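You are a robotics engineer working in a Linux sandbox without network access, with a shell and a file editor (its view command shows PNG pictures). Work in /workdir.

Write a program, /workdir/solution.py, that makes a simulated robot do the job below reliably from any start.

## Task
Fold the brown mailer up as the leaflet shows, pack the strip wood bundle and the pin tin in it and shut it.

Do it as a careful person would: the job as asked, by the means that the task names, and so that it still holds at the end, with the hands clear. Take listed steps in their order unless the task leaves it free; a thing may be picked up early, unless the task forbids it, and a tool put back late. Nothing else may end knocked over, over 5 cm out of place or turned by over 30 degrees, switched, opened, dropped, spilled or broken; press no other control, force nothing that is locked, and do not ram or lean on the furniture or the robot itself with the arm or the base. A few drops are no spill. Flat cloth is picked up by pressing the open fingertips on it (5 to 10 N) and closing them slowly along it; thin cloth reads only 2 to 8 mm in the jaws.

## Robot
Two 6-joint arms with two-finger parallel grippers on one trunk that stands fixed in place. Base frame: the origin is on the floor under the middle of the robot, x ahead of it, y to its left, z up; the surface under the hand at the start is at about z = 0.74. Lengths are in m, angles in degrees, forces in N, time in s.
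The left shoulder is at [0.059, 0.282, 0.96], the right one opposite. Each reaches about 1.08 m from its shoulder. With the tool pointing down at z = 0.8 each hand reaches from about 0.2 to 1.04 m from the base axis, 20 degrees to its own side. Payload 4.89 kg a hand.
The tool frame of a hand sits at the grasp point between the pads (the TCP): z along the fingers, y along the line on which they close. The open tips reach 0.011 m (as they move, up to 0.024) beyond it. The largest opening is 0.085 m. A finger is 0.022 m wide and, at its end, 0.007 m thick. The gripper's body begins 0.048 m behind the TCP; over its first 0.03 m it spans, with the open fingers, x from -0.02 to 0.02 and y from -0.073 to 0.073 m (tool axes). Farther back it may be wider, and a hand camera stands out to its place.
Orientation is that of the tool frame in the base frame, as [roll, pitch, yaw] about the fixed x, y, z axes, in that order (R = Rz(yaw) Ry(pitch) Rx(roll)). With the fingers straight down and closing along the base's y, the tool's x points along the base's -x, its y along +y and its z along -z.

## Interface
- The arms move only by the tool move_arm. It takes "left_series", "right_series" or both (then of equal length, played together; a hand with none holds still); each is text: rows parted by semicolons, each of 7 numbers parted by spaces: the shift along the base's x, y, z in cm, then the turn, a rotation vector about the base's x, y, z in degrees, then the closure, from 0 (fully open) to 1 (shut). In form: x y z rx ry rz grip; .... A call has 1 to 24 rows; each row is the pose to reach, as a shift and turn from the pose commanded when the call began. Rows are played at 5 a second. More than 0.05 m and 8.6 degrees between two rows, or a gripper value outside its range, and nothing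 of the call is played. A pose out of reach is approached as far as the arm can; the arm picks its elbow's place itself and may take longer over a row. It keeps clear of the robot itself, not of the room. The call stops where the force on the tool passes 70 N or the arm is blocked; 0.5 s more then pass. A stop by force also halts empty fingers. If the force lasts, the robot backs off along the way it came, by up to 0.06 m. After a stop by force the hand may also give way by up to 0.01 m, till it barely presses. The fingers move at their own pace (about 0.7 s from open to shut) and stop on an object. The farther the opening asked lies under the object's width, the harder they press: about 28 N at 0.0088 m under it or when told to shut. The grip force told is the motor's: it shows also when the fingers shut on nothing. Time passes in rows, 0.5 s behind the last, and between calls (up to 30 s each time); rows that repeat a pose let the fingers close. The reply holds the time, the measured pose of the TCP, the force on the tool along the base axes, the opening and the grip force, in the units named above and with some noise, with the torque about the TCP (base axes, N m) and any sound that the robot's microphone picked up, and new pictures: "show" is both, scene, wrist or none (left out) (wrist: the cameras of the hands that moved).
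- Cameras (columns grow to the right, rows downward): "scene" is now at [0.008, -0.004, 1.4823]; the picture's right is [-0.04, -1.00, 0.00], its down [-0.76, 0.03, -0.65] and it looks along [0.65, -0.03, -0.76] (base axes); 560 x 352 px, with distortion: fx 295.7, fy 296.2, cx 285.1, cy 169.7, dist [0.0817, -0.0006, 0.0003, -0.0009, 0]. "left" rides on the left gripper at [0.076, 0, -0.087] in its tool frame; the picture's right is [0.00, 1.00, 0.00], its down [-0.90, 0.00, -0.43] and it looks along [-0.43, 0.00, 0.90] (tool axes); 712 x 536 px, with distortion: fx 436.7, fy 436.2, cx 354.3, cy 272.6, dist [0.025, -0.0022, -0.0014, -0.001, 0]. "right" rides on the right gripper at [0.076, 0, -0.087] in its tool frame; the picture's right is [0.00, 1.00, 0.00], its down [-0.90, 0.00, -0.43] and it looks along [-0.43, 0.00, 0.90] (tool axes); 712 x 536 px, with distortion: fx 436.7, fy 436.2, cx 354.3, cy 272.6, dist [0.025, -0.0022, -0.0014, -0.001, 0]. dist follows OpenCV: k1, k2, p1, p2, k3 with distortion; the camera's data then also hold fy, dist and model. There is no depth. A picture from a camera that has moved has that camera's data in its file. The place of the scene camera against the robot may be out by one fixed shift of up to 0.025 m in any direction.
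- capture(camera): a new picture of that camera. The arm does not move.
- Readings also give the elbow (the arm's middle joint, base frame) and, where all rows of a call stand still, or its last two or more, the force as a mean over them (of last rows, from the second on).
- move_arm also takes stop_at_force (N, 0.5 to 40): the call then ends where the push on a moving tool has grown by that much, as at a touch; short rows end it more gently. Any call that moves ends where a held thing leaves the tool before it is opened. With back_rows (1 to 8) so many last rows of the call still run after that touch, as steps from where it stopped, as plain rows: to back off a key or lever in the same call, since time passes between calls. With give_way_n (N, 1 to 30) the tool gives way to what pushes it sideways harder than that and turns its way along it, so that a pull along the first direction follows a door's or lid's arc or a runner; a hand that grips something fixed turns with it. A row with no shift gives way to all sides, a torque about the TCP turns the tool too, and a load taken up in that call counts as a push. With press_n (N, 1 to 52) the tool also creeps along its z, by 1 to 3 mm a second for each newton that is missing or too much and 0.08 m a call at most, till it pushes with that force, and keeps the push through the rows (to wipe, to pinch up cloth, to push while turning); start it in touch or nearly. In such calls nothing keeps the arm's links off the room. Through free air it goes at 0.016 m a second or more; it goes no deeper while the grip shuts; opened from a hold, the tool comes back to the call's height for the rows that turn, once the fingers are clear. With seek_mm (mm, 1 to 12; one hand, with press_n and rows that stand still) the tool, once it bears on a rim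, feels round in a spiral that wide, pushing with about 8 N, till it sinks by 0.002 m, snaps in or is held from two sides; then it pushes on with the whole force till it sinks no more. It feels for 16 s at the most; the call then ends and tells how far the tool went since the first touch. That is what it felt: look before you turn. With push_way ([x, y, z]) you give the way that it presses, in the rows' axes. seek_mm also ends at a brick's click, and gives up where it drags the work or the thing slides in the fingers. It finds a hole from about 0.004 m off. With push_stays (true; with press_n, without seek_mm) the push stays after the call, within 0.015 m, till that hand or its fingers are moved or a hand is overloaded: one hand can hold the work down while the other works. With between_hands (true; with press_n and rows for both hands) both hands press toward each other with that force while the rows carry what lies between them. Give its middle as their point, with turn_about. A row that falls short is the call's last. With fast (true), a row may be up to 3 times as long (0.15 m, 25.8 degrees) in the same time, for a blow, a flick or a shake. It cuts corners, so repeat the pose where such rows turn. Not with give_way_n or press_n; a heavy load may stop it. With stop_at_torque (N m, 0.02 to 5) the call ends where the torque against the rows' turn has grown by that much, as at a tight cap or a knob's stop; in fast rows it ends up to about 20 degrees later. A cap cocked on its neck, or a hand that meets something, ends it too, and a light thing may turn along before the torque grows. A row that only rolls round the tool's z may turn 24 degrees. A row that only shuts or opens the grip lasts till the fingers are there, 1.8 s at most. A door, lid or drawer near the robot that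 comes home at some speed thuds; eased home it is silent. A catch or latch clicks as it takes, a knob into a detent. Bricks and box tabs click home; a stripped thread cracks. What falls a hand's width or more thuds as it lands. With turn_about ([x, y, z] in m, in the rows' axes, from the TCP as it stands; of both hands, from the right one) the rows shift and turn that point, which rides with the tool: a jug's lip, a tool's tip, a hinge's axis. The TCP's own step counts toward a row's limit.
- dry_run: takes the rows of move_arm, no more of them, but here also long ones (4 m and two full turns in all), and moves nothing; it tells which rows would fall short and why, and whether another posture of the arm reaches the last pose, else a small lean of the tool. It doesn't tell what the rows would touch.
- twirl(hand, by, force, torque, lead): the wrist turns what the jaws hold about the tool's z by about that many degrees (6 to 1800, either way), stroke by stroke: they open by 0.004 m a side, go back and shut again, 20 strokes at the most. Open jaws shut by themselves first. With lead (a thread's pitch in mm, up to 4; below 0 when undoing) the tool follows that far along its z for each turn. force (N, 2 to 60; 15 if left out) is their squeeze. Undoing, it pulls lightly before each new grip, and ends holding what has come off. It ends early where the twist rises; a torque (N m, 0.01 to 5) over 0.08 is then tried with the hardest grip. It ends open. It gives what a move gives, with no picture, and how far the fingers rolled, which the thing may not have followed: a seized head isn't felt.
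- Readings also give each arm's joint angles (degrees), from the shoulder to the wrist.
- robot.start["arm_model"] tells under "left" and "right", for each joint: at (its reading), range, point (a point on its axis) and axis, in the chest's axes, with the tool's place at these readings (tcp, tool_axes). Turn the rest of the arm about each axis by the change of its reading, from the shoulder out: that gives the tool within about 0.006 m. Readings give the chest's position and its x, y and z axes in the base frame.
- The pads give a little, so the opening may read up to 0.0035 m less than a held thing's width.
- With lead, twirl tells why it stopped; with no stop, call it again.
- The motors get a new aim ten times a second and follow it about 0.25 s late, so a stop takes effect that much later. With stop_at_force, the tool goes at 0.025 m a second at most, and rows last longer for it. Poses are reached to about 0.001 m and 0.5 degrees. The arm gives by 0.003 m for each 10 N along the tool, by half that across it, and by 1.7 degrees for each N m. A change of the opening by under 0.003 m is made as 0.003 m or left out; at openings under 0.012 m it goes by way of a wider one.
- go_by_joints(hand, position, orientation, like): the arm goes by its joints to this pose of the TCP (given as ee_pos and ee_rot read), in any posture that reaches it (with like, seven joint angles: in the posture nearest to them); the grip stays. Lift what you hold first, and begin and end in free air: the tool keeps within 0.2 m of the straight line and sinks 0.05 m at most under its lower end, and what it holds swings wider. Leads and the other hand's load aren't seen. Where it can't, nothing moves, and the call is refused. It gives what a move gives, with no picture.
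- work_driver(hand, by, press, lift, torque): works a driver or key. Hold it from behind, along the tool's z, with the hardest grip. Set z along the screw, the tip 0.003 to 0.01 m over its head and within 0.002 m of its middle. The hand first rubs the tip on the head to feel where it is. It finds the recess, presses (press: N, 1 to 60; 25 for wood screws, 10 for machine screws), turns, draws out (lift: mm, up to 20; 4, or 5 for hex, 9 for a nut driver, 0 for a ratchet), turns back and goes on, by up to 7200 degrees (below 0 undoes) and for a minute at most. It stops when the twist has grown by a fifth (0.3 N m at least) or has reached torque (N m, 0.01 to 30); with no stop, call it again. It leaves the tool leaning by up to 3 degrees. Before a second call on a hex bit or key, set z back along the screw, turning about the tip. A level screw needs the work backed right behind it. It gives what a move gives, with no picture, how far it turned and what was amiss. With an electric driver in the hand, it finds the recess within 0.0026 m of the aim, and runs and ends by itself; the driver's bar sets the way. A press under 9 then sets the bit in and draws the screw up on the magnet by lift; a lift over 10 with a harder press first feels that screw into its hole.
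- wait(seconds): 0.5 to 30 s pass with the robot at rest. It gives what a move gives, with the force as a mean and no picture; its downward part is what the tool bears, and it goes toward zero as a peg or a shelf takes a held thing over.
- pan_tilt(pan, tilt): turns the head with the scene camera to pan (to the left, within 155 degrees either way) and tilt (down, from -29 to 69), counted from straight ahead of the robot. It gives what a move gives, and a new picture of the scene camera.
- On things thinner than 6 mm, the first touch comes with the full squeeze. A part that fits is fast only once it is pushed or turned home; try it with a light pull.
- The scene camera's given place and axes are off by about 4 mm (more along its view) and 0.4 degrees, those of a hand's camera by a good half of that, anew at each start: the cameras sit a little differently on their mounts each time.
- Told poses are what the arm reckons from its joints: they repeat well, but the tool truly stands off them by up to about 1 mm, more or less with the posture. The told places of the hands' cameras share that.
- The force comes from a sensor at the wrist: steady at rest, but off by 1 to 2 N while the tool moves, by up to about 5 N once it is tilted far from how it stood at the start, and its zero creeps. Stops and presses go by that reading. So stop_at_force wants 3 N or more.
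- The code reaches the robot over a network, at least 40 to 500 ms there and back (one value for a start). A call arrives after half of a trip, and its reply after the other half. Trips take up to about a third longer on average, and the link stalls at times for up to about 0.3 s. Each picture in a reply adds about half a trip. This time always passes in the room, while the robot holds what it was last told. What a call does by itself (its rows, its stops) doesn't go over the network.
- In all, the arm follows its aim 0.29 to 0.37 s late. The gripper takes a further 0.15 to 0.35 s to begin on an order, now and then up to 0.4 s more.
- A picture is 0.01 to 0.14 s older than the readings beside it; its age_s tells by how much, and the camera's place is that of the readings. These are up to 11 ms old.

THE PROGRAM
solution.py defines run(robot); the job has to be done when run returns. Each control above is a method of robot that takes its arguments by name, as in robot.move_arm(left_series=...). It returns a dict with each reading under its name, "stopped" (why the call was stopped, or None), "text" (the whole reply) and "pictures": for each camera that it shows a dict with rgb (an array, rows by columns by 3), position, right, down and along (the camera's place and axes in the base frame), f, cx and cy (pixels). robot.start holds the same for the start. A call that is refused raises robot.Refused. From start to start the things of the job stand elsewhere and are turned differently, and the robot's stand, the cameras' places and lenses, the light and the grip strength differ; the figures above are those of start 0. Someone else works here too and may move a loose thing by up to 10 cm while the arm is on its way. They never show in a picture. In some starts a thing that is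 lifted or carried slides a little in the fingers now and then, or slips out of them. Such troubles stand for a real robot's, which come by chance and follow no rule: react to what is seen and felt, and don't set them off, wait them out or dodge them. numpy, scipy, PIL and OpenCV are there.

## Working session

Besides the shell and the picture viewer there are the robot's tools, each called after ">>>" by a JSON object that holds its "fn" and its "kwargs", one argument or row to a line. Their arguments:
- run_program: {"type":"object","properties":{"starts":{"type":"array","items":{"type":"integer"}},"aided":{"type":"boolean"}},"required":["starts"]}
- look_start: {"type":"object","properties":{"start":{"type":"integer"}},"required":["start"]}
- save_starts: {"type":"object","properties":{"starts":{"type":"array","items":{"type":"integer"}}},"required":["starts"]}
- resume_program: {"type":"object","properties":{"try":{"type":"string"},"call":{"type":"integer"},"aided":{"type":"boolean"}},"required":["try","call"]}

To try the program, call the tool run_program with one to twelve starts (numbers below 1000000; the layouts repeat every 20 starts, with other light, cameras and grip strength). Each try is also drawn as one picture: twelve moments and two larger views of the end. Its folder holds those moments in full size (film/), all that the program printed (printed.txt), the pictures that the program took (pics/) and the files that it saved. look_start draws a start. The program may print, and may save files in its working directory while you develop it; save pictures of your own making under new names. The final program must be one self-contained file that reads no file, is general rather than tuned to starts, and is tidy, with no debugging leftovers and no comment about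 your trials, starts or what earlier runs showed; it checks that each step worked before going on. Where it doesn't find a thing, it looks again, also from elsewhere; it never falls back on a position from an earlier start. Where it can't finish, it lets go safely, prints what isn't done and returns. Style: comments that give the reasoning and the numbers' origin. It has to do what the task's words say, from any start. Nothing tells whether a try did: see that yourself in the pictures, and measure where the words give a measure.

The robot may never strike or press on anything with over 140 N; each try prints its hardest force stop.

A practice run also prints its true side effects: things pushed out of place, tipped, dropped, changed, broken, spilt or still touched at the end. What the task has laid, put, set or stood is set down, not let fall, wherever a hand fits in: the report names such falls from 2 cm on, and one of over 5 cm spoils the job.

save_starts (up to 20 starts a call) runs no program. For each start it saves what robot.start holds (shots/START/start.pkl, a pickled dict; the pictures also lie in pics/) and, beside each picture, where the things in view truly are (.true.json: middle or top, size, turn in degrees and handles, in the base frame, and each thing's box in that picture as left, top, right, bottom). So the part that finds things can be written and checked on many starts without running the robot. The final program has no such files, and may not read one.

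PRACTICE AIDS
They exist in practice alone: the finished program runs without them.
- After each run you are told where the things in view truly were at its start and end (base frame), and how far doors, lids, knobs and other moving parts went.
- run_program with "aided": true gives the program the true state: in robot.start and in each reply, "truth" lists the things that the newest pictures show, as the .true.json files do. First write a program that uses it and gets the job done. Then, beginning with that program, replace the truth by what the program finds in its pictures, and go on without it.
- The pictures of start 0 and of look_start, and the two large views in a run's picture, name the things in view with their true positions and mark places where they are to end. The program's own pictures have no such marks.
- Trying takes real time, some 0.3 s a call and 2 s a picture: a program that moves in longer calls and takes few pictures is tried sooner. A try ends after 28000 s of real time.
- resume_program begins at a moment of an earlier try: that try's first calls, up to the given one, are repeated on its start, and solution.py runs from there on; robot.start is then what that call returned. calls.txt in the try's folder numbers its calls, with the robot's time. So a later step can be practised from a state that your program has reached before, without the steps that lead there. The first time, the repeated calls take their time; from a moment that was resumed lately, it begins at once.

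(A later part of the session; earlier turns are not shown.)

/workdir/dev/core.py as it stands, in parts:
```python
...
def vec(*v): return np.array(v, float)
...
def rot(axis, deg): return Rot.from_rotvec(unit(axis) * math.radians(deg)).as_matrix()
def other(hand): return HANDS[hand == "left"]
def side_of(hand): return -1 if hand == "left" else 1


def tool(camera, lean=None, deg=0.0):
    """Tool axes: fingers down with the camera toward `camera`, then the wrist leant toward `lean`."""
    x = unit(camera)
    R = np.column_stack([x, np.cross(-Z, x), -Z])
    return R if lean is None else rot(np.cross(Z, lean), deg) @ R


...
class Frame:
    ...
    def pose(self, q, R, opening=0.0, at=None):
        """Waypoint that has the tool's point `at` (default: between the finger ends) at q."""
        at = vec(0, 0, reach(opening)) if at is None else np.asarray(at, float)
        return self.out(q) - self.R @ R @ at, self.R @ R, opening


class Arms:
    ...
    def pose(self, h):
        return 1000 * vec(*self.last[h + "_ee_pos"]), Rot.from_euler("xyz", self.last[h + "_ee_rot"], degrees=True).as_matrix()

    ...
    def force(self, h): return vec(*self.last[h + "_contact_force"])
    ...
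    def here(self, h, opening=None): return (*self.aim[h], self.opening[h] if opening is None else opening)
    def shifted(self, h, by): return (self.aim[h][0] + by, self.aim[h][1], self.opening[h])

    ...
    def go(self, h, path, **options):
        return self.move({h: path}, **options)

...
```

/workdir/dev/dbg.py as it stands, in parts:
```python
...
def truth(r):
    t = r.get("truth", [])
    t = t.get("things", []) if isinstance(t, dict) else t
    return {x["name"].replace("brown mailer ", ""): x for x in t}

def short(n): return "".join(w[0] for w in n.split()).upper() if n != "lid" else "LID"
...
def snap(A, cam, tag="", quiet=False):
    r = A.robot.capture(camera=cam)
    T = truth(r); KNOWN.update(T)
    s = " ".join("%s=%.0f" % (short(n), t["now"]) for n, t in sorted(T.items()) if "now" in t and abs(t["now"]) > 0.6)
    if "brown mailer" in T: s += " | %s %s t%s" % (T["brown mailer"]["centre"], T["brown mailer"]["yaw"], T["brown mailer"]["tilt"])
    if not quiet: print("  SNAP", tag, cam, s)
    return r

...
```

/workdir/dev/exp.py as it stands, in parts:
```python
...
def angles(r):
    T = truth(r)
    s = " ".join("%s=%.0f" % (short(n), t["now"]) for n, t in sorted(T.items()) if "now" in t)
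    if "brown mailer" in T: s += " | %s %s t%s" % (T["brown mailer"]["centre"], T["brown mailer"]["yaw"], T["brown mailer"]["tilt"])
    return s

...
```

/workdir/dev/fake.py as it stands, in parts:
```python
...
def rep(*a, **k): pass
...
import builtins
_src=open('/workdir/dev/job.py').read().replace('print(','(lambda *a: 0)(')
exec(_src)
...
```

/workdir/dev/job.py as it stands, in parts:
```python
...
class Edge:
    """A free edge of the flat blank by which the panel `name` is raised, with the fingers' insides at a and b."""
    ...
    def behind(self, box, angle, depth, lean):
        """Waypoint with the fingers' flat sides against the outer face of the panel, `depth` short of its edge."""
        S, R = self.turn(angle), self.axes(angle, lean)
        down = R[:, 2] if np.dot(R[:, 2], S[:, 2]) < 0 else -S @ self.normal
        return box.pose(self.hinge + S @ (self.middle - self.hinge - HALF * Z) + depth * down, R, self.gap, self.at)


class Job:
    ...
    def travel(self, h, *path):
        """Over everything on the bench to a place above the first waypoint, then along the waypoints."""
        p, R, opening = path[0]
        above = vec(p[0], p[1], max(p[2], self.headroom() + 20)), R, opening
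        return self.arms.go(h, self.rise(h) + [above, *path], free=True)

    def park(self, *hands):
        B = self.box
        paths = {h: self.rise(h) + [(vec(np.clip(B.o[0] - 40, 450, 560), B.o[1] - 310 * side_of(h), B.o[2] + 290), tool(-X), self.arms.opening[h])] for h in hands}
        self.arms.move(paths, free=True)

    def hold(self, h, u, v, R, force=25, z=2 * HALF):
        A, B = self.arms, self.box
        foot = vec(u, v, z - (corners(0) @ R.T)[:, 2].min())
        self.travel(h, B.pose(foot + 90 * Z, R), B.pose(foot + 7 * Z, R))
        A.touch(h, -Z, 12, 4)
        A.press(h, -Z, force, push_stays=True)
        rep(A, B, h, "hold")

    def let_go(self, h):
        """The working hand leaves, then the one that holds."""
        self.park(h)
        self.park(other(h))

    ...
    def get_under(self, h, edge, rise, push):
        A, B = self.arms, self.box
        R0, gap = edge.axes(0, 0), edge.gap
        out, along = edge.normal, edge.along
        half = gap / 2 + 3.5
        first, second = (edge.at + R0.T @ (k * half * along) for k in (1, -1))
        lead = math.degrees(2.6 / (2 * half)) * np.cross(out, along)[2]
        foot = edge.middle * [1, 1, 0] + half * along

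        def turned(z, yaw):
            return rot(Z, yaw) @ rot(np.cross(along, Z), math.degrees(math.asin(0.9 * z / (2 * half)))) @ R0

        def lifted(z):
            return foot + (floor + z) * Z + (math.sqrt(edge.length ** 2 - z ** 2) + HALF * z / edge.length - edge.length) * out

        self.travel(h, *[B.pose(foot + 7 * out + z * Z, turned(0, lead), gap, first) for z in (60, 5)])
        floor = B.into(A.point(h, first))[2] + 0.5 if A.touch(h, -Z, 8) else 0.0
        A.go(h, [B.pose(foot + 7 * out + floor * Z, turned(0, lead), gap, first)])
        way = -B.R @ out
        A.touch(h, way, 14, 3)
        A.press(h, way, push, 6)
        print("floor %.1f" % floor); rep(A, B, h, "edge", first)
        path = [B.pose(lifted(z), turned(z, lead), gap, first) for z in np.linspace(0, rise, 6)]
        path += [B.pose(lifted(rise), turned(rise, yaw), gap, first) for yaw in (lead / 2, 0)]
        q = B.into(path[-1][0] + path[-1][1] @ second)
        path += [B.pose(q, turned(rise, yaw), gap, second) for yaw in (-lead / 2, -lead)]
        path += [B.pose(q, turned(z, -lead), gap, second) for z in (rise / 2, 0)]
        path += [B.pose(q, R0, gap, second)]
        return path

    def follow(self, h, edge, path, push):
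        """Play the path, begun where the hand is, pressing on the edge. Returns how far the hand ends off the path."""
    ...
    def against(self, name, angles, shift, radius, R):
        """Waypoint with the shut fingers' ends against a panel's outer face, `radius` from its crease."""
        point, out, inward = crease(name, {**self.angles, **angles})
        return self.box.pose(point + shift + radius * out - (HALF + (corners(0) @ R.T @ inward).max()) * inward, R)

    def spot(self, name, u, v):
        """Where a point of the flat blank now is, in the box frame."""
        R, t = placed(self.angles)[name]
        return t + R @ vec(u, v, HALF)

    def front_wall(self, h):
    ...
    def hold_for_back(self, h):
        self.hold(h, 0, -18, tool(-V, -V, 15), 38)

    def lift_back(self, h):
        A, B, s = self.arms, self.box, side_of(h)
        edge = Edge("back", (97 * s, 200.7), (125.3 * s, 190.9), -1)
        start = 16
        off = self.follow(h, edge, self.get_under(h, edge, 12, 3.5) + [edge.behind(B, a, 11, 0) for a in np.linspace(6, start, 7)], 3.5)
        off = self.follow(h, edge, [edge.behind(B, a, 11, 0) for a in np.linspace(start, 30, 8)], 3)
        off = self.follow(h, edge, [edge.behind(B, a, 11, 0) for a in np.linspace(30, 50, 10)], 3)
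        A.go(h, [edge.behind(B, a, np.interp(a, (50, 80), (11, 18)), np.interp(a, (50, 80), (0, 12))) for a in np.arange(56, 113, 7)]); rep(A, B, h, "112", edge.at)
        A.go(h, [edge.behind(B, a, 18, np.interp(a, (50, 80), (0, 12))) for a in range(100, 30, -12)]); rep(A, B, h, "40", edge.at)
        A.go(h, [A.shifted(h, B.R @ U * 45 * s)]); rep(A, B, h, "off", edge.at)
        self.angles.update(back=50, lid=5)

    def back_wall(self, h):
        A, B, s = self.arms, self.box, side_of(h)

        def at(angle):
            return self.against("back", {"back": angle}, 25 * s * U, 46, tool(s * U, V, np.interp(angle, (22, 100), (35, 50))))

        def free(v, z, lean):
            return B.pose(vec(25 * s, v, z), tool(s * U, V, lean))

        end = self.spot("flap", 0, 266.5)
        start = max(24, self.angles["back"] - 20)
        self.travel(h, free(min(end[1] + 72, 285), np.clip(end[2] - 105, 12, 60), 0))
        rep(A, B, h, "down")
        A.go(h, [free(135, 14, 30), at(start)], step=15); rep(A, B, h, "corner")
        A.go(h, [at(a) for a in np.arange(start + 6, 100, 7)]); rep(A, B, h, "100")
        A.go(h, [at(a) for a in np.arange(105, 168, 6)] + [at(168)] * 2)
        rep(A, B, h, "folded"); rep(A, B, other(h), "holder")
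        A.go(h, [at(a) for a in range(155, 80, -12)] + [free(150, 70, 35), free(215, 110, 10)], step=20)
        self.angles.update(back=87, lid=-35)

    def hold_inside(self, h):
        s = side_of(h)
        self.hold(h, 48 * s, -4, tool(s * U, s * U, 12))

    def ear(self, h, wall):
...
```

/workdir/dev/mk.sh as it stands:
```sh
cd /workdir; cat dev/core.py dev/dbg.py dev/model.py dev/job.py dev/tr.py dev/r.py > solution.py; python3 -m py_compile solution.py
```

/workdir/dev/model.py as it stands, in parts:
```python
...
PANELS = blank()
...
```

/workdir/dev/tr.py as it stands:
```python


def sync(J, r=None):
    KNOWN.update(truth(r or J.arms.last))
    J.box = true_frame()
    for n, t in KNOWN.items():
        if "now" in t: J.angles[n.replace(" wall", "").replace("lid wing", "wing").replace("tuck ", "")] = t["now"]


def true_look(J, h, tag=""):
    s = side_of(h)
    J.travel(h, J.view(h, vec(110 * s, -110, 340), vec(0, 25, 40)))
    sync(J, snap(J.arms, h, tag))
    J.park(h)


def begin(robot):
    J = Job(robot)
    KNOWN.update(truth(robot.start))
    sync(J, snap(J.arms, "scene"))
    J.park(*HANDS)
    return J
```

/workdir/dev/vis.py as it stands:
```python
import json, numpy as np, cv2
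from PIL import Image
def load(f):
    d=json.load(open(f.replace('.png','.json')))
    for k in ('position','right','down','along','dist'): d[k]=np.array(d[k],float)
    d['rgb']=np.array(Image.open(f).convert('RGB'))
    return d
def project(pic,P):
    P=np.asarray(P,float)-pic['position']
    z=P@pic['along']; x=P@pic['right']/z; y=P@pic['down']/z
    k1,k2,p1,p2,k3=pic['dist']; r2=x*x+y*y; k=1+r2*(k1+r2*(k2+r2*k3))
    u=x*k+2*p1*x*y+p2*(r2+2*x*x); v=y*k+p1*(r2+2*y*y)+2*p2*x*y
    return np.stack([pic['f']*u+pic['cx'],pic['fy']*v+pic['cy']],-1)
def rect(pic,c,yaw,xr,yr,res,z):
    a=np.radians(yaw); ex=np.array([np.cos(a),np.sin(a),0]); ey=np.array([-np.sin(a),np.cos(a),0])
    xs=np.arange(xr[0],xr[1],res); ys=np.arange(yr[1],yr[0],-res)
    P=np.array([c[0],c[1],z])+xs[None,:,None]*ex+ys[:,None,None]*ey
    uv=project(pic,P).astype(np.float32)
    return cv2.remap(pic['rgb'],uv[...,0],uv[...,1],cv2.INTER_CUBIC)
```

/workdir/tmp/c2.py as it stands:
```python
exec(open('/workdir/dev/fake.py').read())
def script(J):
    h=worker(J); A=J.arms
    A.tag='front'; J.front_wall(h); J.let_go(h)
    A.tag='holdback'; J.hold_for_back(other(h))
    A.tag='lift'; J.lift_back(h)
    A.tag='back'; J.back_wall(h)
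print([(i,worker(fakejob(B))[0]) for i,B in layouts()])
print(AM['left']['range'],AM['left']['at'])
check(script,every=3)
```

```bash
cd /workdir && python3 - <<'EOF'
s=open('/workdir/dev/job.py').read()
a=s.index('    def back_wall(self'); b=s.index('    def hold_inside(self')
new='''    def back_wall(self, h):
        A, B, s = self.arms, self.box, side_of(h)

        def axes(lean):
            return rot(V, 22 * s) @ tool(s * U, V, lean)

        def at(angle):
            return self.against("back", {"back": angle}, 25 * s * U, 46, axes(np.interp(angle, (40, 110), (38, 48))))

        def free(v, z, lean):
            return B.pose(vec(25 * s, v, z), axes(lean))

        end = self.spot("flap", 0, 266.5)
        start = max(30, self.angles["back"] - 15)
        self.travel(h, free(min(end[1] + 72, 285), 60, 0))
        rep(A, B, h, "down")
        A.go(h, [free(150, 20, 25), at(start)], step=15); rep(A, B, h, "corner")
        A.go(h, [at(a) for a in np.arange(start + 6, 100, 7)]); rep(A, B, h, "100")
        A.go(h, [at(a) for a in np.arange(105, 168, 6)] + [at(168)] * 2)
        rep(A, B, h, "folded"); rep(A, B, other(h), "holder")
        A.go(h, [at(a) for a in range(155, 60, -12)] + [free(160, 20, 25), free(250, 50, 0)], step=20)
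        self.angles.update(back=87, lid=-40)

'''
s=s[:a]+new+s[b:]
open('/workdir/dev/job.py','w').write(s)
EOF
cat > dev/r.py <<'EOF'

def run(robot):
    global WATCH
    J = begin(robot)
    WATCH = ("front",)
    J.front_wall("right"); J.let_go("right"); sync(J)
    true_look(J, "right")
    sync(J, snap(J.arms, "scene", quiet=True))
    WATCH = ("back", "lid", "flap")
    J.hold_for_back("left")
    J.lift_back("right"); sync(J)
    if J.angles["back"] > 30:
        J.back_wall("right")
    J.let_go("right")
    true_look(J, "right")
EOF
python3 tmp/c2.py | tail -5; sh dev/mk.sh
```

```text
park         elbow 85@0,85@1,85@2 limit 80@12 sing 90@0 low 382@3 arms 454@0
front        elbow 51@8,53@10,60@2 limit 52@8 sing 63@14 low 106@19 arms 40@18
holdback     elbow 77@4,79@17,85@2 limit 62@4 sing 80@14 low 116@18 arms 249@4
lift         elbow 63@4,66@5,71@10 limit 57@4 sing 68@13 low 116@3 arms 100@9
back         elbow 40@4,49@5,58@2 limit 46@4 sing 42@10 low 73@1 arms 90@5
```

>>> {"fn": "run_program", "kwargs": {
  "starts": [4,14],
  "aided": true
}}

```text
start 4: the program ran to its end; ended at 91 s after 38 calls; force stops 0; side effects: none; picture: runs/016_start4/film.png
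truly, at the start (base frame, m): brown mailer middle [0.635, -0.137, 0.741], turned -92.0 degrees; strip wood bundle middle [0.724, 0.182, 0.749], turned 26.0 degrees; brown mailer inside top [0.639, -0.137, 0.743], turned -92.0 degrees; pin tin middle [0.698, -0.461, 0.749], turned -95.0 degrees; brown mailer left inner wall middle [0.643, 0.056, 0.741], turned to -0.0 degrees (shut 90.0, open 0.0); brown mailer left wall top middle [0.641, 0.023, 0.741], turned to -0.0 degrees (shut 90.0, open 0.0); brown mailer left outer wall middle [0.64, -0.011, 0.741], turned to -0.0 degrees (shut 90.0, open 0.0); brown mailer left back ear middle [0.72, -0.025, 0.741], turned to 0.0 degrees (shut 90.0, open 0.0); brown mailer left front ear middle [0.559, -0.019, 0.741], turned to -0.0 degrees (shut 90.0, open 0.0); brown mailer right inner wall middle [0.628, -0.33, 0.741], turned to -0.0 degrees (shut 90.0, open 0.0); brown mailer right wall top middle [0.63, -0.298, 0.741], turned to -0.0 degrees (shut 90.0, open 0.0); brown mailer right outer wall middle [0.631, -0.264, 0.741], turned to -0.0 degrees (shut 90.0, open 0.0); brown mailer left lid wing middle [0.802, -0.037, 0.741], turned to 0.0 degrees (shut 90.0, open 0.0); brown mailer right front ear middle [0.551, -0.249, 0.741], turned to -0.0 degrees (shut 90.0, open 0.0); brown mailer right back ear middle [0.712, -0.255, 0.741], turned to 0.0 degrees (shut 90.0, open 0.0); brown mailer back wall middle [0.718, -0.14, 0.741], turned to -0.0 degrees (shut 90.0, open 0.0)
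truly, at the end (base frame, m): brown mailer middle [0.638, -0.138, 0.742], turned -91.0 degrees; strip wood bundle middle [0.724, 0.182, 0.749], turned 26.0 degrees; brown mailer inside top [0.642, -0.138, 0.743], turned -91.0 degrees; pin tin middle [0.698, -0.461, 0.749], turned -95.0 degrees; brown mailer left inner wall middle [0.642, 0.056, 0.742], turned to -0.0 degrees (shut 90.0, open 0.0); brown mailer right inner wall middle [0.634, -0.331, 0.742], turned to -0.0 degrees (shut 90.0, open 0.0); brown mailer left front ear middle [0.572, -0.025, 0.768], turned to -33.2 degrees (shut 90.0, open 0.0); brown mailer left wall top middle [0.641, 0.023, 0.742], turned to -0.0 degrees (shut 90.0, open 0.0); brown mailer right front ear middle [0.567, -0.248, 0.768], turned to -33.2 degrees (shut 90.0, open 0.0); brown mailer right wall top middle [0.635, -0.298, 0.742], turned to -0.0 degrees (shut 90.0, open 0.0); brown mailer left outer wall middle [0.641, -0.011, 0.742], turned to 0.0 degrees (shut 90.0, open 0.0); brown mailer right outer wall middle [0.636, -0.264, 0.742], turned to 0.0 degrees (shut 90.0, open 0.0); brown mailer left back ear middle [0.721, -0.024, 0.742], turned to 0.1 degrees (shut 90.0, open 0.0); brown mailer right back ear middle [0.716, -0.254, 0.742], turned to 0.0 degrees (shut 90.0, open 0.0); brown mailer front wall middle [0.581, -0.137, 0.771], turned to 80.0 degrees (shut 90.0, open 0.0); brown mailer left lid wing middle [0.803, -0.034, 0.742], turned to 0.0 degrees (shut 90.0, open 0.0)
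truly, parts that move: brown mailer left inner wall turns from 90 (shut) to 0 (open) degrees: -0 at the start, -0 to -0 on the way, -0 at the end; brown mailer left wall top turns from 90 (shut) to 0 (open) degrees: -0 at the start, -0 to -0 on the way, -0 at the end; brown mailer left outer wall turns from 90 (shut) to 0 (open) degrees: -0 at the start, -0 to 0.1 on the way, 0 at the end; brown mailer left back ear turns from 90 (shut) to 0 (open) degrees: 0 at the start, 0 to 0.1 on the way, 0.1 at the end; brown mailer left front ear turns from 90 (shut) to 0 (open) degrees: -0 at the start, -65.2 to -0 on the way, -33.2 at the end; brown mailer right inner wall turns from 90 (shut) to 0 (open) degrees: -0 at the start, -0 to -0 on the way, -0 at the end; brown mailer right wall top turns from 90 (shut) to 0 (open) degrees: -0 at the start, -0 to -0 on the way, -0 at the end; brown mailer right outer wall turns from 90 (shut) to 0 (open) degrees: -0 at the start, -0 to -0 on the way, 0 at the end
  SNAP  scene  | [0.635, -0.137, 0.741] -92.0 t0
hold    l 8.3 22.1 4.6 F -6.5 -10.8 36.8 
floor 0.5
edge    r 60.9 -108.9 0.4 F 2.4 -7.9 2.6 
follow  r 41.7 -99.1 27.6 F 0.2 -4.5 -2.7 FW=33
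   off 4.9 -> 3.8
folded  r 60.9 -9.7 19.2 F -1.5 -6.4 12.6 FW=158 LFE=-65 RFE=-65
  SNAP  right FW=80 LFE=-33 RFE=-33 | [0.638, -0.137, 0.742] -91.0 t0
hold    l 0.1 -18.2 5.4 F -8.6 -8.7 36.8 
floor 0.4
edge    r 93.5 202.8 0.6 F 0.5 3.3 0.0 
follow  r 109.0 188.7 29.6 F -0.0 1.0 -0.4 RLW=1
   off -0.3 -> 2.6
follow  r 106.7 172.2 61.6 F -0.5 0.3 -0.7 RLW=1
   off 2.6 -> 6.1
follow  r 103.1 132.2 100.6 F -0.5 0.6 -0.5 RLW=1
   off 6.1 -> 14.7
112     r 105.0 4.7 119.8 F -1.6 1.9 -0.2 
40      r 106.9 164.3 75.7 F -0.9 0.5 0.0 RLW=1
off     r 152.3 164.0 75.5 F -0.5 0.3 0.0 RLW=1
  SNAP  right FW=80 LFE=-33 RFE=-33 | [0.638, -0.138, 0.742] -91.0 t0

start 14: the program ran to its end; ended at 92 s after 38 calls; force stops 0; side effects: none; picture: runs/016_start14/film.png
truly, at the start (base frame, m): brown mailer middle [0.428, -0.046, 0.741], turned -94.0 degrees; strip wood bundle middle [0.559, 0.225, 0.749], turned -21.0 degrees; brown mailer inside top [0.432, -0.046, 0.743], turned -94.0 degrees; pin tin middle [0.482, -0.398, 0.749], turned -116.0 degrees; brown mailer left back ear middle [0.516, 0.064, 0.741], turned to 0.0 degrees (shut 90.0, open 0.0); brown mailer left lid wing middle [0.597, 0.05, 0.741], turned to 0.0 degrees (shut 90.0, open 0.0); brown mailer left wall top middle [0.439, 0.114, 0.741], turned to -0.0 degrees (shut 90.0, open 0.0); brown mailer left inner wall middle [0.441, 0.147, 0.741], turned to -0.0 degrees (shut 90.0, open 0.0); brown mailer left outer wall middle [0.436, 0.081, 0.741], turned to -0.0 degrees (shut 90.0, open 0.0); brown mailer back wall middle [0.51, -0.051, 0.741], turned to -0.0 degrees (shut 90.0, open 0.0); brown mailer lid middle [0.59, -0.057, 0.741], turned to -0.0 degrees (shut 90.0, open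 0.0); brown mailer left front ear middle [0.355, 0.075, 0.741], turned to -0.0 degrees (shut 90.0, open 0.0); brown mailer tuck flap middle [0.666, -0.062, 0.741], turned to -0.0 degrees (shut 90.0, open 0.0); brown mailer right inner wall middle [0.414, -0.239, 0.741], turned to -0.0 degrees (shut 90.0, open 0.0); brown mailer right lid wing middle [0.582, -0.163, 0.741], turned to 0.0 degrees (shut 90.0, open 0.0); brown mailer right back ear middle [0.5, -0.166, 0.741], turned to 0.0 degrees (shut 90.0, open 0.0)
truly, at the end (base frame, m): brown mailer middle [0.429, -0.046, 0.742], turned -93.0 degrees; strip wood bundle middle [0.559, 0.225, 0.749], turned -21.0 degrees; brown mailer inside top [0.433, -0.047, 0.743], turned -93.0 degrees; pin tin middle [0.482, -0.398, 0.749], turned -116.0 degrees; brown mailer left inner wall middle [0.44, 0.147, 0.742], turned to -0.0 degrees (shut 90.0, open 0.0); brown mailer right inner wall middle [0.419, -0.239, 0.742], turned to -0.0 degrees (shut 90.0, open 0.0); brown mailer left wall top middle [0.438, 0.114, 0.742], turned to 0.0 degrees (shut 90.0, open 0.0); brown mailer right wall top middle [0.421, -0.206, 0.742], turned to -0.0 degrees (shut 90.0, open 0.0); brown mailer left front ear middle [0.368, 0.068, 0.769], turned to -35.8 degrees (shut 90.0, open 0.0); brown mailer left outer wall middle [0.436, 0.08, 0.742], turned to 0.0 degrees (shut 90.0, open 0.0); brown mailer right outer wall middle [0.423, -0.173, 0.742], turned to 0.0 degrees (shut 90.0, open 0.0); brown mailer right front ear middle [0.356, -0.153, 0.769], turned to -35.8 degrees (shut 90.0, open 0.0); brown mailer right back ear middle [0.504, -0.165, 0.742], turned to 0.0 degrees (shut 90.0, open 0.0); brown mailer left back ear middle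 [0.516, 0.064, 0.742], turned to 0.1 degrees (shut 90.0, open 0.0); brown mailer right lid wing middle [0.586, -0.162, 0.742], turned to 1.3 degrees (shut 90.0, open 0.0); brown mailer left lid wing middle [0.597, 0.052, 0.742], turned to -0.0 degrees (shut 90.0, open 0.0)
truly, parts that move: brown mailer left back ear turns from 90 (shut) to 0 (open) degrees: 0 at the start, 0 to 0.1 on the way, 0.1 at the end; brown mailer left lid wing turns from 90 (shut) to 0 (open) degrees: 0 at the start, 0 to 0 on the way, -0 at the end; brown mailer left wall top turns from 90 (shut) to 0 (open) degrees: -0 at the start, -0 to -0 on the way, 0 at the end; brown mailer left inner wall turns from 90 (shut) to 0 (open) degrees: -0 at the start, -0 to -0 on the way, -0 at the end; brown mailer left outer wall turns from 90 (shut) to 0 (open) degrees: -0 at the start, -0 to 0.1 on the way, 0 at the end; brown mailer back wall turns from 90 (shut) to 0 (open) degrees: -0 at the start, -0 to -0 on the way, -0 at the end; brown mailer lid turns from 90 (shut) to 0 (open) degrees: -0 at the start, -0 to 0.1 on the way, 0.1 at the end; brown mailer left front ear turns from 90 (shut) to 0 (open) degrees: -0 at the start, -74.6 to -0 on the way, -35.8 at the end
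  SNAP  scene  | [0.428, -0.046, 0.741] -94.0 t0
hold    l 7.5 22.1 4.4 F -3.7 -10.2 35.7 
floor 0.1
edge    r 60.6 -111.7 0.2 F -0.2 -7.7 2.9 
follow  r 42.1 -101.1 27.7 F 0.9 -5.1 -2.2 FW=33
   off 2.0 -> 1.9
folded  r 61.1 -9.7 17.6 F -2.2 -4.6 13.2 FW=160 LFE=-75 RFE=-75
  SNAP  right FW=84 LFE=-36 RFE=-36 | [0.429, -0.046, 0.742] -93.0 t0
hold    l 0.2 -17.8 5.0 F -7.7 -5.0 37.9 
floor 0.3
edge    r 94.6 202.5 -0.3 F 0.3 4.2 0.1 
follow  r 108.6 187.1 28.2 F -0.4 -0.3 0.0 RLW=1
   off -0.2 -> 4.1
follow  r 105.5 164.5 61.1 F -0.4 -0.1 -0.3 RLW=1
   off 4.1 -> 13.8
follow  r 100.6 122.9 100.1 F -0.1 0.3 -0.3 RLW=1
   off 13.8 -> 24.4
112     r 105.7 5.0 119.6 F 0.3 -0.1 -0.7 
40      r 107.6 164.4 75.0 F -0.5 -0.3 0.1 RLW=1
off     r 152.6 164.0 75.0 F -0.3 -0.3 -0.3 RLW=1
  SNAP  right FW=84 LFE=-36 RFE=-36 | [0.429, -0.046, 0.742] -93.0 t0
```

```bash
cd /workdir && ls runs/016_start4/pics runs/016_start4/film; cat runs/016_start4/calls.txt | tr '\n' ';'; cat > tmp/ov.py <<'EOF'
import sys,glob
exec(open('/workdir/dev/core.py').read()); exec(open('/workdir/dev/model.py').read()); exec(open('/workdir/dev/vis.py').read())
f=sorted(glob.glob('/workdir/runs/016_start4/pics/0[12]*_right.png'))[0]
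pic=load(f); c=(0.638,-0.137); yaw=-91
res=0.00025
im=rect(pic,c,yaw,(-.16,.16),(.04,.28),res,.7428).copy()
im=(255*(im/255.)**.6).astype(np.uint8)
for n,(_,_,_,ol) in PANELS.items():
    P=np.array([((u/1000+.16)/res,(.28-v/1000)/res) for u,v in ol]).astype(np.int32)
    for p in P: cv2.circle(im,tuple(int(x) for x in p),3,(255,0,0),-1)
Image.fromarray(im).save('/workdir/tmp/a.png')
EOF
python3 tmp/ov.py
```

```text
runs/016_start4/film:
00_0s.png
01_5s.png
02_13s.png
03_26s.png
04_33s.png
05_45s.png
06_45s.png
07_57s.png
08_68s.png
09_79s.png
10_85s.png
11_91s.png

runs/016_start4/pics:
000_left.json
000_left.png
000_right.json
000_right.png
000_scene.json
000_scene.png
001_scene.json
001_scene.png
023_right.json
023_right.png
026_scene.json
026_scene.png
050_right.json
050_right.png
1 0.1 s capture;2 1.6 s move_arm;3 5.3 s move_arm;4 7.7 s move_arm;5 9.2 s move_arm;6 13.4 s move_arm;7 15.2 s move_arm;8 16.1 s move_arm;9 18.3 s move_arm;10 20.2 s move_arm;11 25.7 s move_arm;12 30.4 s move_arm;13 32.8 s move_arm;14 35.5 s move_arm;15 38.8 s move_arm;16 42.2 s move_arm;17 42.2 s capture;18 44.6 s move_arm;19 44.7 s capture;20 48.2 s move_arm;21 49.7 s move_arm;22 51.2 s move_arm;23 55.6 s move_arm;24 57.4 s move_arm;25 58.4 s move_arm;26 60.4 s move_arm;27 62.3 s move_arm;28 67.8 s move_arm;29 70.7 s move_arm;30 73.8 s move_arm;31 76.3 s move_arm;32 78.2 s move_arm;33 79.4 s move_arm;34 82.1 s move_arm;35 85.4 s move_arm;36 88.8 s move_arm;37 88.9 s capture;38 91.2 s move_arm;
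```

View /workdir/tmp/a.png

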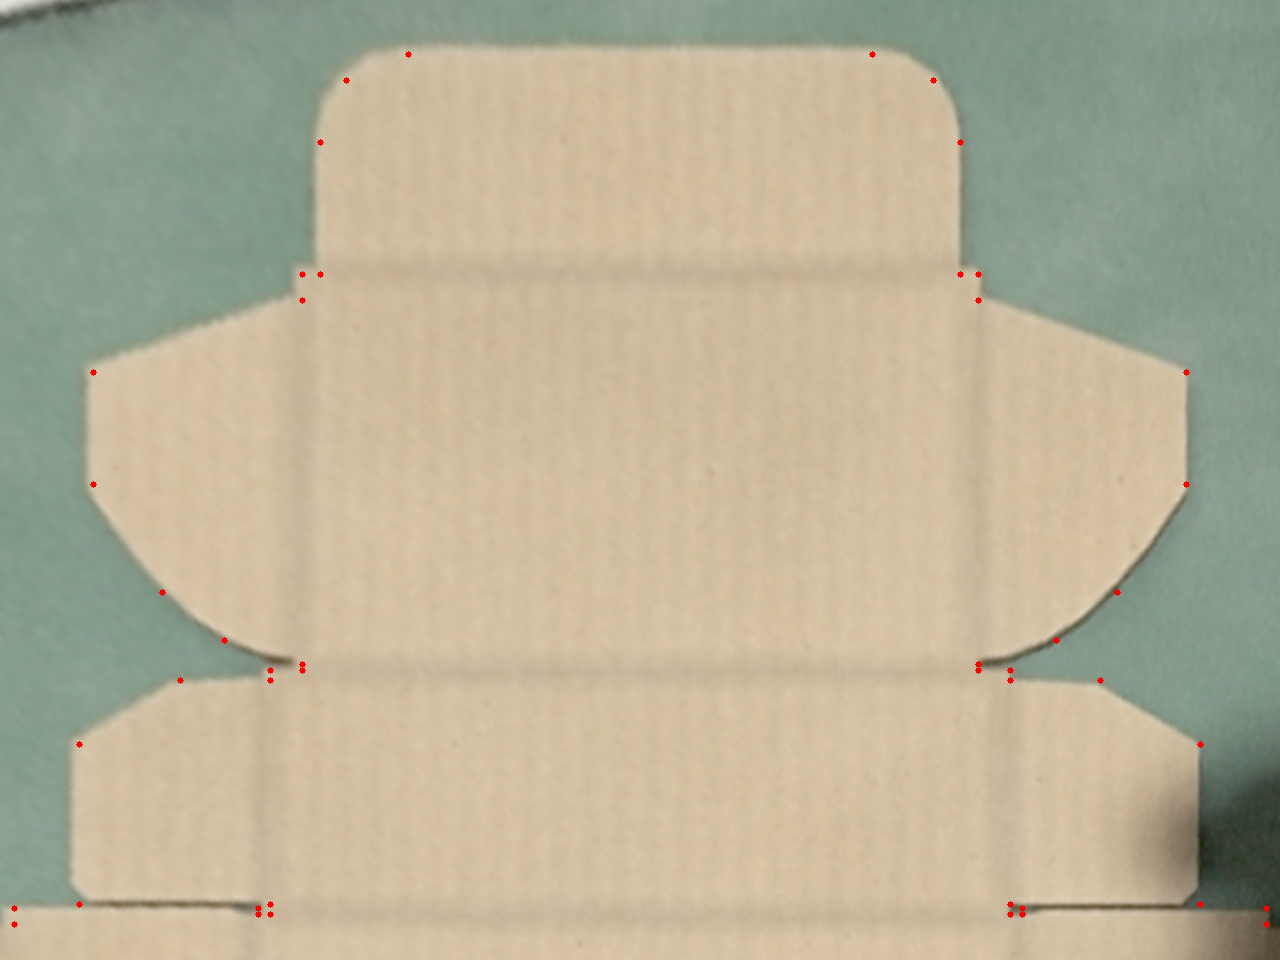

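```bash
cd /workdir && cat > dev/r.py <<'EOF'

def run(robot):
    global WATCH
    J = Job(robot); A = J.arms
    sync(J, snap(A, "scene")); B = J.box
    A.opening["left"] = 0
    WATCH = ("back", "lid", "flap")
    h, s = "right", 1
    edge = Edge("back", (97 * s, 200.7), (125.3 * s, 190.9), -1)
    path = J.get_under(h, edge, 12, 3.5) + [edge.behind(B, a, 11, 0) for a in np.linspace(6, 16, 7)]
    for i in range(0, len(path) - 1, 2):
        J.follow(h, edge, path[i:i + 3], 3.5)
        print(i, {short(n): t["now"] for n, t in truth(A.last).items() if "now" in t and ("lid" in n or n == "back wall")})
EOF
sh dev/mk.sh
```

```text
(no output)
```

>>> {"fn": "resume_program", "kwargs": {
  "try": "016_start4",
  "call": 22,
  "aided": true
}}

```text
start 4: the program ran to its end; ended at 80 s after 16 calls; force stops 0; side effects: mailer is still touched; mailer right dust is still touched; picture: runs/017_start4/film.png
truly, at the start (base frame, m): brown mailer middle [0.635, -0.137, 0.741], turned -92.0 degrees; strip wood bundle middle [0.724, 0.182, 0.749], turned 26.0 degrees; brown mailer inside top [0.639, -0.137, 0.743], turned -92.0 degrees; pin tin middle [0.698, -0.461, 0.749], turned -95.0 degrees; brown mailer left inner wall middle [0.643, 0.056, 0.741], turned to -0.0 degrees (shut 90.0, open 0.0); brown mailer left wall top middle [0.641, 0.023, 0.741], turned to -0.0 degrees (shut 90.0, open 0.0); brown mailer left outer wall middle [0.64, -0.011, 0.741], turned to -0.0 degrees (shut 90.0, open 0.0); brown mailer left back ear middle [0.72, -0.025, 0.741], turned to 0.0 degrees (shut 90.0, open 0.0); brown mailer left front ear middle [0.559, -0.019, 0.741], turned to -0.0 degrees (shut 90.0, open 0.0); brown mailer right inner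 wall middle [0.628, -0.33, 0.741], turned to -0.0 degrees (shut 90.0, open 0.0); brown mailer right wall top middle [0.63, -0.298, 0.741], turned to -0.0 degrees (shut 90.0, open 0.0); brown mailer right outer wall middle [0.631, -0.264, 0.741], turned to -0.0 degrees (shut 90.0, open 0.0); brown mailer left lid wing middle [0.802, -0.037, 0.741], turned to 0.0 degrees (shut 90.0, open 0.0); brown mailer right front ear middle [0.551, -0.249, 0.741], turned to -0.0 degrees (shut 90.0, open 0.0); brown mailer right back ear middle [0.712, -0.255, 0.741], turned to 0.0 degrees (shut 90.0, open 0.0); brown mailer back wall middle [0.718, -0.14, 0.741], turned to -0.0 degrees (shut 90.0, open 0.0)
truly, at the end (base frame, m): brown mailer middle [0.638, -0.138, 0.741], turned -91.0 degrees; strip wood bundle middle [0.724, 0.182, 0.749], turned 26.0 degrees; brown mailer inside top [0.642, -0.138, 0.743], turned -91.0 degrees; pin tin middle [0.698, -0.461, 0.749], turned -95.0 degrees; brown mailer front wall middle [0.581, -0.137, 0.771], turned to 80.0 degrees (shut 90.0, open 0.0); brown mailer right lid wing middle [0.796, -0.248, 0.764], turned to 1.5 degrees (shut 90.0, open 0.0); brown mailer back wall middle [0.72, -0.139, 0.746], turned to 8.6 degrees (shut 90.0, open 0.0); brown mailer tuck flap middle [0.873, -0.143, 0.782], turned to 0.0 degrees (shut 90.0, open 0.0); brown mailer left front ear middle [0.572, -0.025, 0.768], turned to -33.2 degrees (shut 90.0, open 0.0); brown mailer right front ear middle [0.567, -0.248, 0.768], turned to -33.2 degrees (shut 90.0, open 0.0); brown mailer lid middle [0.798, -0.141, 0.763], turned to 5.7 degrees (shut 90.0, open 0.0); brown mailer left outer wall middle [0.641, -0.011, 0.742], turned to 0.0 degrees (shut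 90.0, open 0.0); brown mailer right outer wall middle [0.636, -0.264, 0.742], turned to 0.0 degrees (shut 90.0, open 0.0); brown mailer right back ear middle [0.716, -0.254, 0.746], turned to 0.0 degrees (shut 90.0, open 0.0); brown mailer left back ear middle [0.721, -0.024, 0.746], turned to 0.1 degrees (shut 90.0, open 0.0); brown mailer left wall top middle [0.641, 0.022, 0.742], turned to -0.0 degrees (shut 90.0, open 0.0)
truly, parts that move: brown mailer left inner wall turns from 90 (shut) to 0 (open) degrees: -0 at the start, -0 to -0 on the way, -0 at the end; brown mailer left wall top turns from 90 (shut) to 0 (open) degrees: -0 at the start, -0 to -0 on the way, -0 at the end; brown mailer left outer wall turns from 90 (shut) to 0 (open) degrees: -0 at the start, -0 to 0.1 on the way, 0 at the end; brown mailer left back ear turns from 90 (shut) to 0 (open) degrees: 0 at the start, 0 to 0.1 on the way, 0.1 at the end; brown mailer left front ear turns from 90 (shut) to 0 (open) degrees: -0 at the start, -65.2 to -0 on the way, -33.2 at the end; brown mailer right inner wall turns from 90 (shut) to 0 (open) degrees: -0 at the start, -0 to -0 on the way, -0 at the end; brown mailer right wall top turns from 90 (shut) to 0 (open) degrees: -0 at the start, -0 to -0 on the way, -0 at the end; brown mailer right outer wall turns from 90 (shut) to 0 (open) degrees: -0 at the start, -0 to -0 on the way, 0 at the end
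  SNAP  scene FW=80 LFE=-33 RFE=-33 | [0.638, -0.137, 0.741] -91.0 t0
floor 0.5
edge    r 93.9 202.8 0.0 F 0.8 3.2 -0.2 
follow  r 111.1 197.8 2.7 F 1.1 4.1 -0.4 BW=1 LID=1 RLW=-1
   off -0.3 -> 0.1
0 {'RLW': -1.3, 'BW': 1.4, 'LID': 0.9}
follow  r 110.6 197.7 6.1 F 0.1 3.4 -0.6 BW=3 LID=2 RLW=-2
   off 0.1 -> 0.0
2 {'RLW': -1.5, 'BW': 2.8, 'LID': 1.8}
follow  r 110.1 197.3 6.9 F 0.1 0.8 -0.9 BW=3 LID=2 RLW=-1
   off 0.0 -> -0.7
4 {'RLW': -1.2, 'BW': 3.1, 'LID': 2.2}
follow  r 110.3 196.9 8.0 F 0.8 2.8 -0.1 BW=2 LID=2 RLW=2
   off -0.7 -> -0.1
6 {'RLW': 1.8, 'BW': 1.9, 'LID': 1.9}
follow  r 110.0 197.6 4.8 F 1.4 2.4 -0.7 BW=1 LID=2 RLW=3
   off -0.1 -> 0.1
8 {'RLW': 3.3, 'BW': 1.3, 'LID': 1.7}
follow  r 110.0 197.2 1.7 F 3.3 4.1 -0.6 BW=1 LID=2 RLW=3
   off 0.1 -> -0.4
10 {'RLW': 3.0, 'BW': 1.2, 'LID': 1.6}
follow  r 110.2 196.5 8.2 F -0.6 2.8 -1.3 BW=4 LID=2 RLW=2
   off -0.4 -> -1.0
12 {'RLW': 1.5, 'BW': 3.6, 'LID': 2.2}
follow  r 111.1 195.6 16.8 F 0.1 2.5 -0.8 BW=6 LID=4 RLW=2
   off -1.0 -> -1.6
14 {'RLW': 1.5, 'BW': 5.6, 'LID': 3.5}
follow  r 110.7 194.6 24.5 F 0.4 1.2 -1.3 BW=7 LID=5 RLW=2
   off -1.6 -> -2.3
16 {'RLW': 1.6, 'BW': 7.4, 'LID': 5.2}
follow  r 110.7 193.8 28.9 F 0.6 2.9 -1.1 BW=9 LID=6 RLW=2
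   off -2.3 -> -2.3
18 {'RLW': 1.5, 'BW': 8.6, 'LID': 5.7}
```

```bash
cd /workdir && python3 - <<'EOF'
s=open('/workdir/dev/job.py').read()
s=s.replace('''        half = gap / 2 + 3.5
        first, second = (edge.at + R0.T @ (k * half * along) for k in (1, -1))
        lead = math.degrees(2.6 / (2 * half))''','''        half = gap / 2 + 5
        first, second = (edge.at + R0.T @ (k * along) for k in (half, -half - 6))
        lead = math.degrees(2.2 / (2 * half))''')
a=s.index('        start = 16\n'); b=s.index('        A.go(h, [edge.behind(B, a, np.interp(a, (50, 80), (11, 18))')
s=s[:a]+'''        off = self.follow(h, edge, self.get_under(h, edge, 13, 8) + [edge.behind(B, a, 11, 0) for a in (6, 7.5, 9)], 8)
        off = self.follow(h, edge, [edge.behind(B, a, 11, min(12, 2 * (a - 9))) for a in np.linspace(9, 26, 10)], 5)
        off = self.follow(h, edge, [edge.behind(B, a, 11, 12) for a in np.linspace(26, 50, 10)], 3)
'''+s[b:]
s=s.replace("np.interp(a, (50, 80), (0, 12))","12")
open('/workdir/dev/job.py','w').write(s)
EOF
cat > dev/r.py <<'EOF'

def run(robot):
    global WATCH
    J = Job(robot); A = J.arms
    sync(J, snap(A, "scene")); B = J.box
    A.opening["left"] = 0
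    WATCH = ("back", "lid", "flap")
    J.lift_back("right"); sync(J)
    if J.angles["back"] > 30:
        J.back_wall("right")
    J.let_go("right")
    true_look(J, "right")
EOF
sh dev/mk.sh
```

```text
(no output)
```

>>> {"fn": "resume_program", "kwargs": {
  "try": "016_start4",
  "call": 22,
  "aided": true
}}

```text
start 4: the program ran to its end; ended at 91 s after 17 calls; force stops 0; side effects: none; picture: runs/018_start4/film.png
truly, at the start (base frame, m): brown mailer middle [0.635, -0.137, 0.741], turned -92.0 degrees; strip wood bundle middle [0.724, 0.182, 0.749], turned 26.0 degrees; brown mailer inside top [0.639, -0.137, 0.743], turned -92.0 degrees; pin tin middle [0.698, -0.461, 0.749], turned -95.0 degrees; brown mailer left inner wall middle [0.643, 0.056, 0.741], turned to -0.0 degrees (shut 90.0, open 0.0); brown mailer left wall top middle [0.641, 0.023, 0.741], turned to -0.0 degrees (shut 90.0, open 0.0); brown mailer left outer wall middle [0.64, -0.011, 0.741], turned to -0.0 degrees (shut 90.0, open 0.0); brown mailer left back ear middle [0.72, -0.025, 0.741], turned to 0.0 degrees (shut 90.0, open 0.0); brown mailer left front ear middle [0.559, -0.019, 0.741], turned to -0.0 degrees (shut 90.0, open 0.0); brown mailer right inner wall middle [0.628, -0.33, 0.741], turned to -0.0 degrees (shut 90.0, open 0.0); brown mailer right wall top middle [0.63, -0.298, 0.741], turned to -0.0 degrees (shut 90.0, open 0.0); brown mailer right outer wall middle [0.631, -0.264, 0.741], turned to -0.0 degrees (shut 90.0, open 0.0); brown mailer left lid wing middle [0.802, -0.037, 0.741], turned to 0.0 degrees (shut 90.0, open 0.0); brown mailer right front ear middle [0.551, -0.249, 0.741], turned to -0.0 degrees (shut 90.0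, open 0.0); brown mailer right back ear middle [0.712, -0.255, 0.741], turned to 0.0 degrees (shut 90.0, open 0.0); brown mailer back wall middle [0.718, -0.14, 0.741], turned to -0.0 degrees (shut 90.0, open 0.0)
truly, at the end (base frame, m): brown mailer middle [0.638, -0.138, 0.744], turned -91.0 degrees; strip wood bundle middle [0.724, 0.182, 0.749], turned 26.0 degrees; brown mailer inside top [0.642, -0.138, 0.745], turned -91.0 degrees; pin tin middle [0.698, -0.461, 0.749], turned -95.0 degrees; brown mailer left inner wall middle [0.642, 0.056, 0.744], turned to -0.0 degrees (shut 90.0, open 0.0); brown mailer left front ear middle [0.573, -0.025, 0.773], turned to -33.2 degrees (shut 90.0, open 0.0); brown mailer left wall top middle [0.641, 0.023, 0.744], turned to -0.0 degrees (shut 90.0, open 0.0); brown mailer right inner wall middle [0.634, -0.331, 0.744], turned to -0.0 degrees (shut 90.0, open 0.0); brown mailer right front ear middle [0.568, -0.248, 0.773], turned to -33.2 degrees (shut 90.0, open 0.0); brown mailer right wall top middle [0.635, -0.298, 0.744], turned to -0.0 degrees (shut 90.0, open 0.0); brown mailer left outer wall middle [0.641, -0.011, 0.744], turned to 0.0 degrees (shut 90.0, open 0.0); brown mailer right outer wall middle [0.635, -0.264, 0.744], turned to 0.0 degrees (shut 90.0, open 0.0); brown mailer left back ear middle [0.721, -0.024, 0.742], turned to 0.1 degrees (shut 90.0, open 0.0); brown mailer right back ear middle [0.716, -0.254, 0.742], turned to 0.0 degrees (shut 90.0, open 0.0); brown mailer front wall middle [0.583, -0.137, 0.776], turned to 80.0 degrees (shut 90.0, open 0.0); brown mailer left lid wing middle [0.803, -0.034, 0.742], turned to -0.0 degrees (shut 90.0, open 0.0)
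truly, parts that move: brown mailer left inner wall turns from 90 (shut) to 0 (open) degrees: -0 at the start, -0 to -0 on the way, -0 at the end; brown mailer left wall top turns from 90 (shut) to 0 (open) degrees: -0 at the start, -0 to -0 on the way, -0 at the end; brown mailer left outer wall turns from 90 (shut) to 0 (open) degrees: -0 at the start, -0 to -0 on the way, 0 at the end; brown mailer left back ear turns from 90 (shut) to 0 (open) degrees: 0 at the start, 0 to 0.1 on the way, 0.1 at the end; brown mailer left front ear turns from 90 (shut) to 0 (open) degrees: -0 at the start, -33.2 to -0 on the way, -33.2 at the end; brown mailer right inner wall turns from 90 (shut) to 0 (open) degrees: -0 at the start, -0 to -0 on the way, -0 at the end; brown mailer right wall top turns from 90 (shut) to 0 (open) degrees: -0 at the start, -0 to -0 on the way, -0 at the end; brown mailer right outer wall turns from 90 (shut) to 0 (open) degrees: -0 at the start, -0 to -0 on the way, 0 at the end
  SNAP  scene FW=80 LFE=-33 RFE=-33 | [0.638, -0.137, 0.741] -91.0 t0
floor 0.5
edge    r 92.5 202.9 1.1 F 2.8 7.2 -0.9 
follow  r 110.6 195.7 11.9 F 0.6 7.1 -0.6 BW=4 LID=3 RLW=5
   off 0.8 -> -0.0
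follow  r 111.4 185.4 52.6 F -1.3 3.0 -1.6 BW=16 LID=10 RLW=3
   off -0.0 -> -5.4
follow  r 113.4 161.0 100.1 F -1.0 1.3 -0.4 BW=3 RLW=1
   off -5.4 -> -18.0
112     r 105.0 5.0 119.5 F -1.1 1.2 -0.3 BW=3 RLW=1
40      r 105.9 159.9 75.7 F -0.8 1.1 -0.4 BW=3 RLW=1
off     r 151.7 160.1 75.6 F -0.8 1.3 -0.1 BW=3 RLW=1
  SNAP  right BW=3 FW=80 LFE=-33 RFE=-33 | [0.638, -0.138, 0.744] -91.0 t2
```

```bash
cd /workdir && cat > dev/r.py <<'EOF'

def run(robot):
    J = Job(robot); A = J.arms
    sync(J, snap(A, "scene")); B = J.box
    h = "right"
    home = A.here(h)
    def test(tag, by, force, n=12, way=-X):
        A.go(h, [home] * 2)
        p0, t0 = A.pose(h)[0], A.last["time_s"]
        A.go(h, [(home[0] + by * (i + 1) / n, home[1], home[2]) for i in range(n)], press_n=force, push_way=list(way))
        print(tag, (A.pose(h)[0] - p0).round(1), "t %.1f" % (A.last["time_s"] - t0), A.force(h))
    test("still3", 0 * X, 3)
    test("along3", -40 * X, 3)
    test("against3", 40 * X, 3)
    test("up3", 50 * Z, 3)
    test("still8", 0 * X, 8)
    test("along8", -40 * X, 8)
    J.hold(h, 40, 0, tool(-V), 8)
    home = A.here(h)
    for by in (0, -6, 6):
        p0, t0 = A.pose(h)[0], A.last["time_s"]
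        A.go(h, [A.shifted(h, by * Z * (i + 1) / 4) for i in range(4)], press_n=8, push_way=[0, 0, -1])
        print("table", by, (A.pose(h)[0] - p0).round(1), "t %.1f" % (A.last["time_s"] - t0), A.force(h))
    J.park(h)
EOF
sh dev/mk.sh
```

```text
(no output)
```

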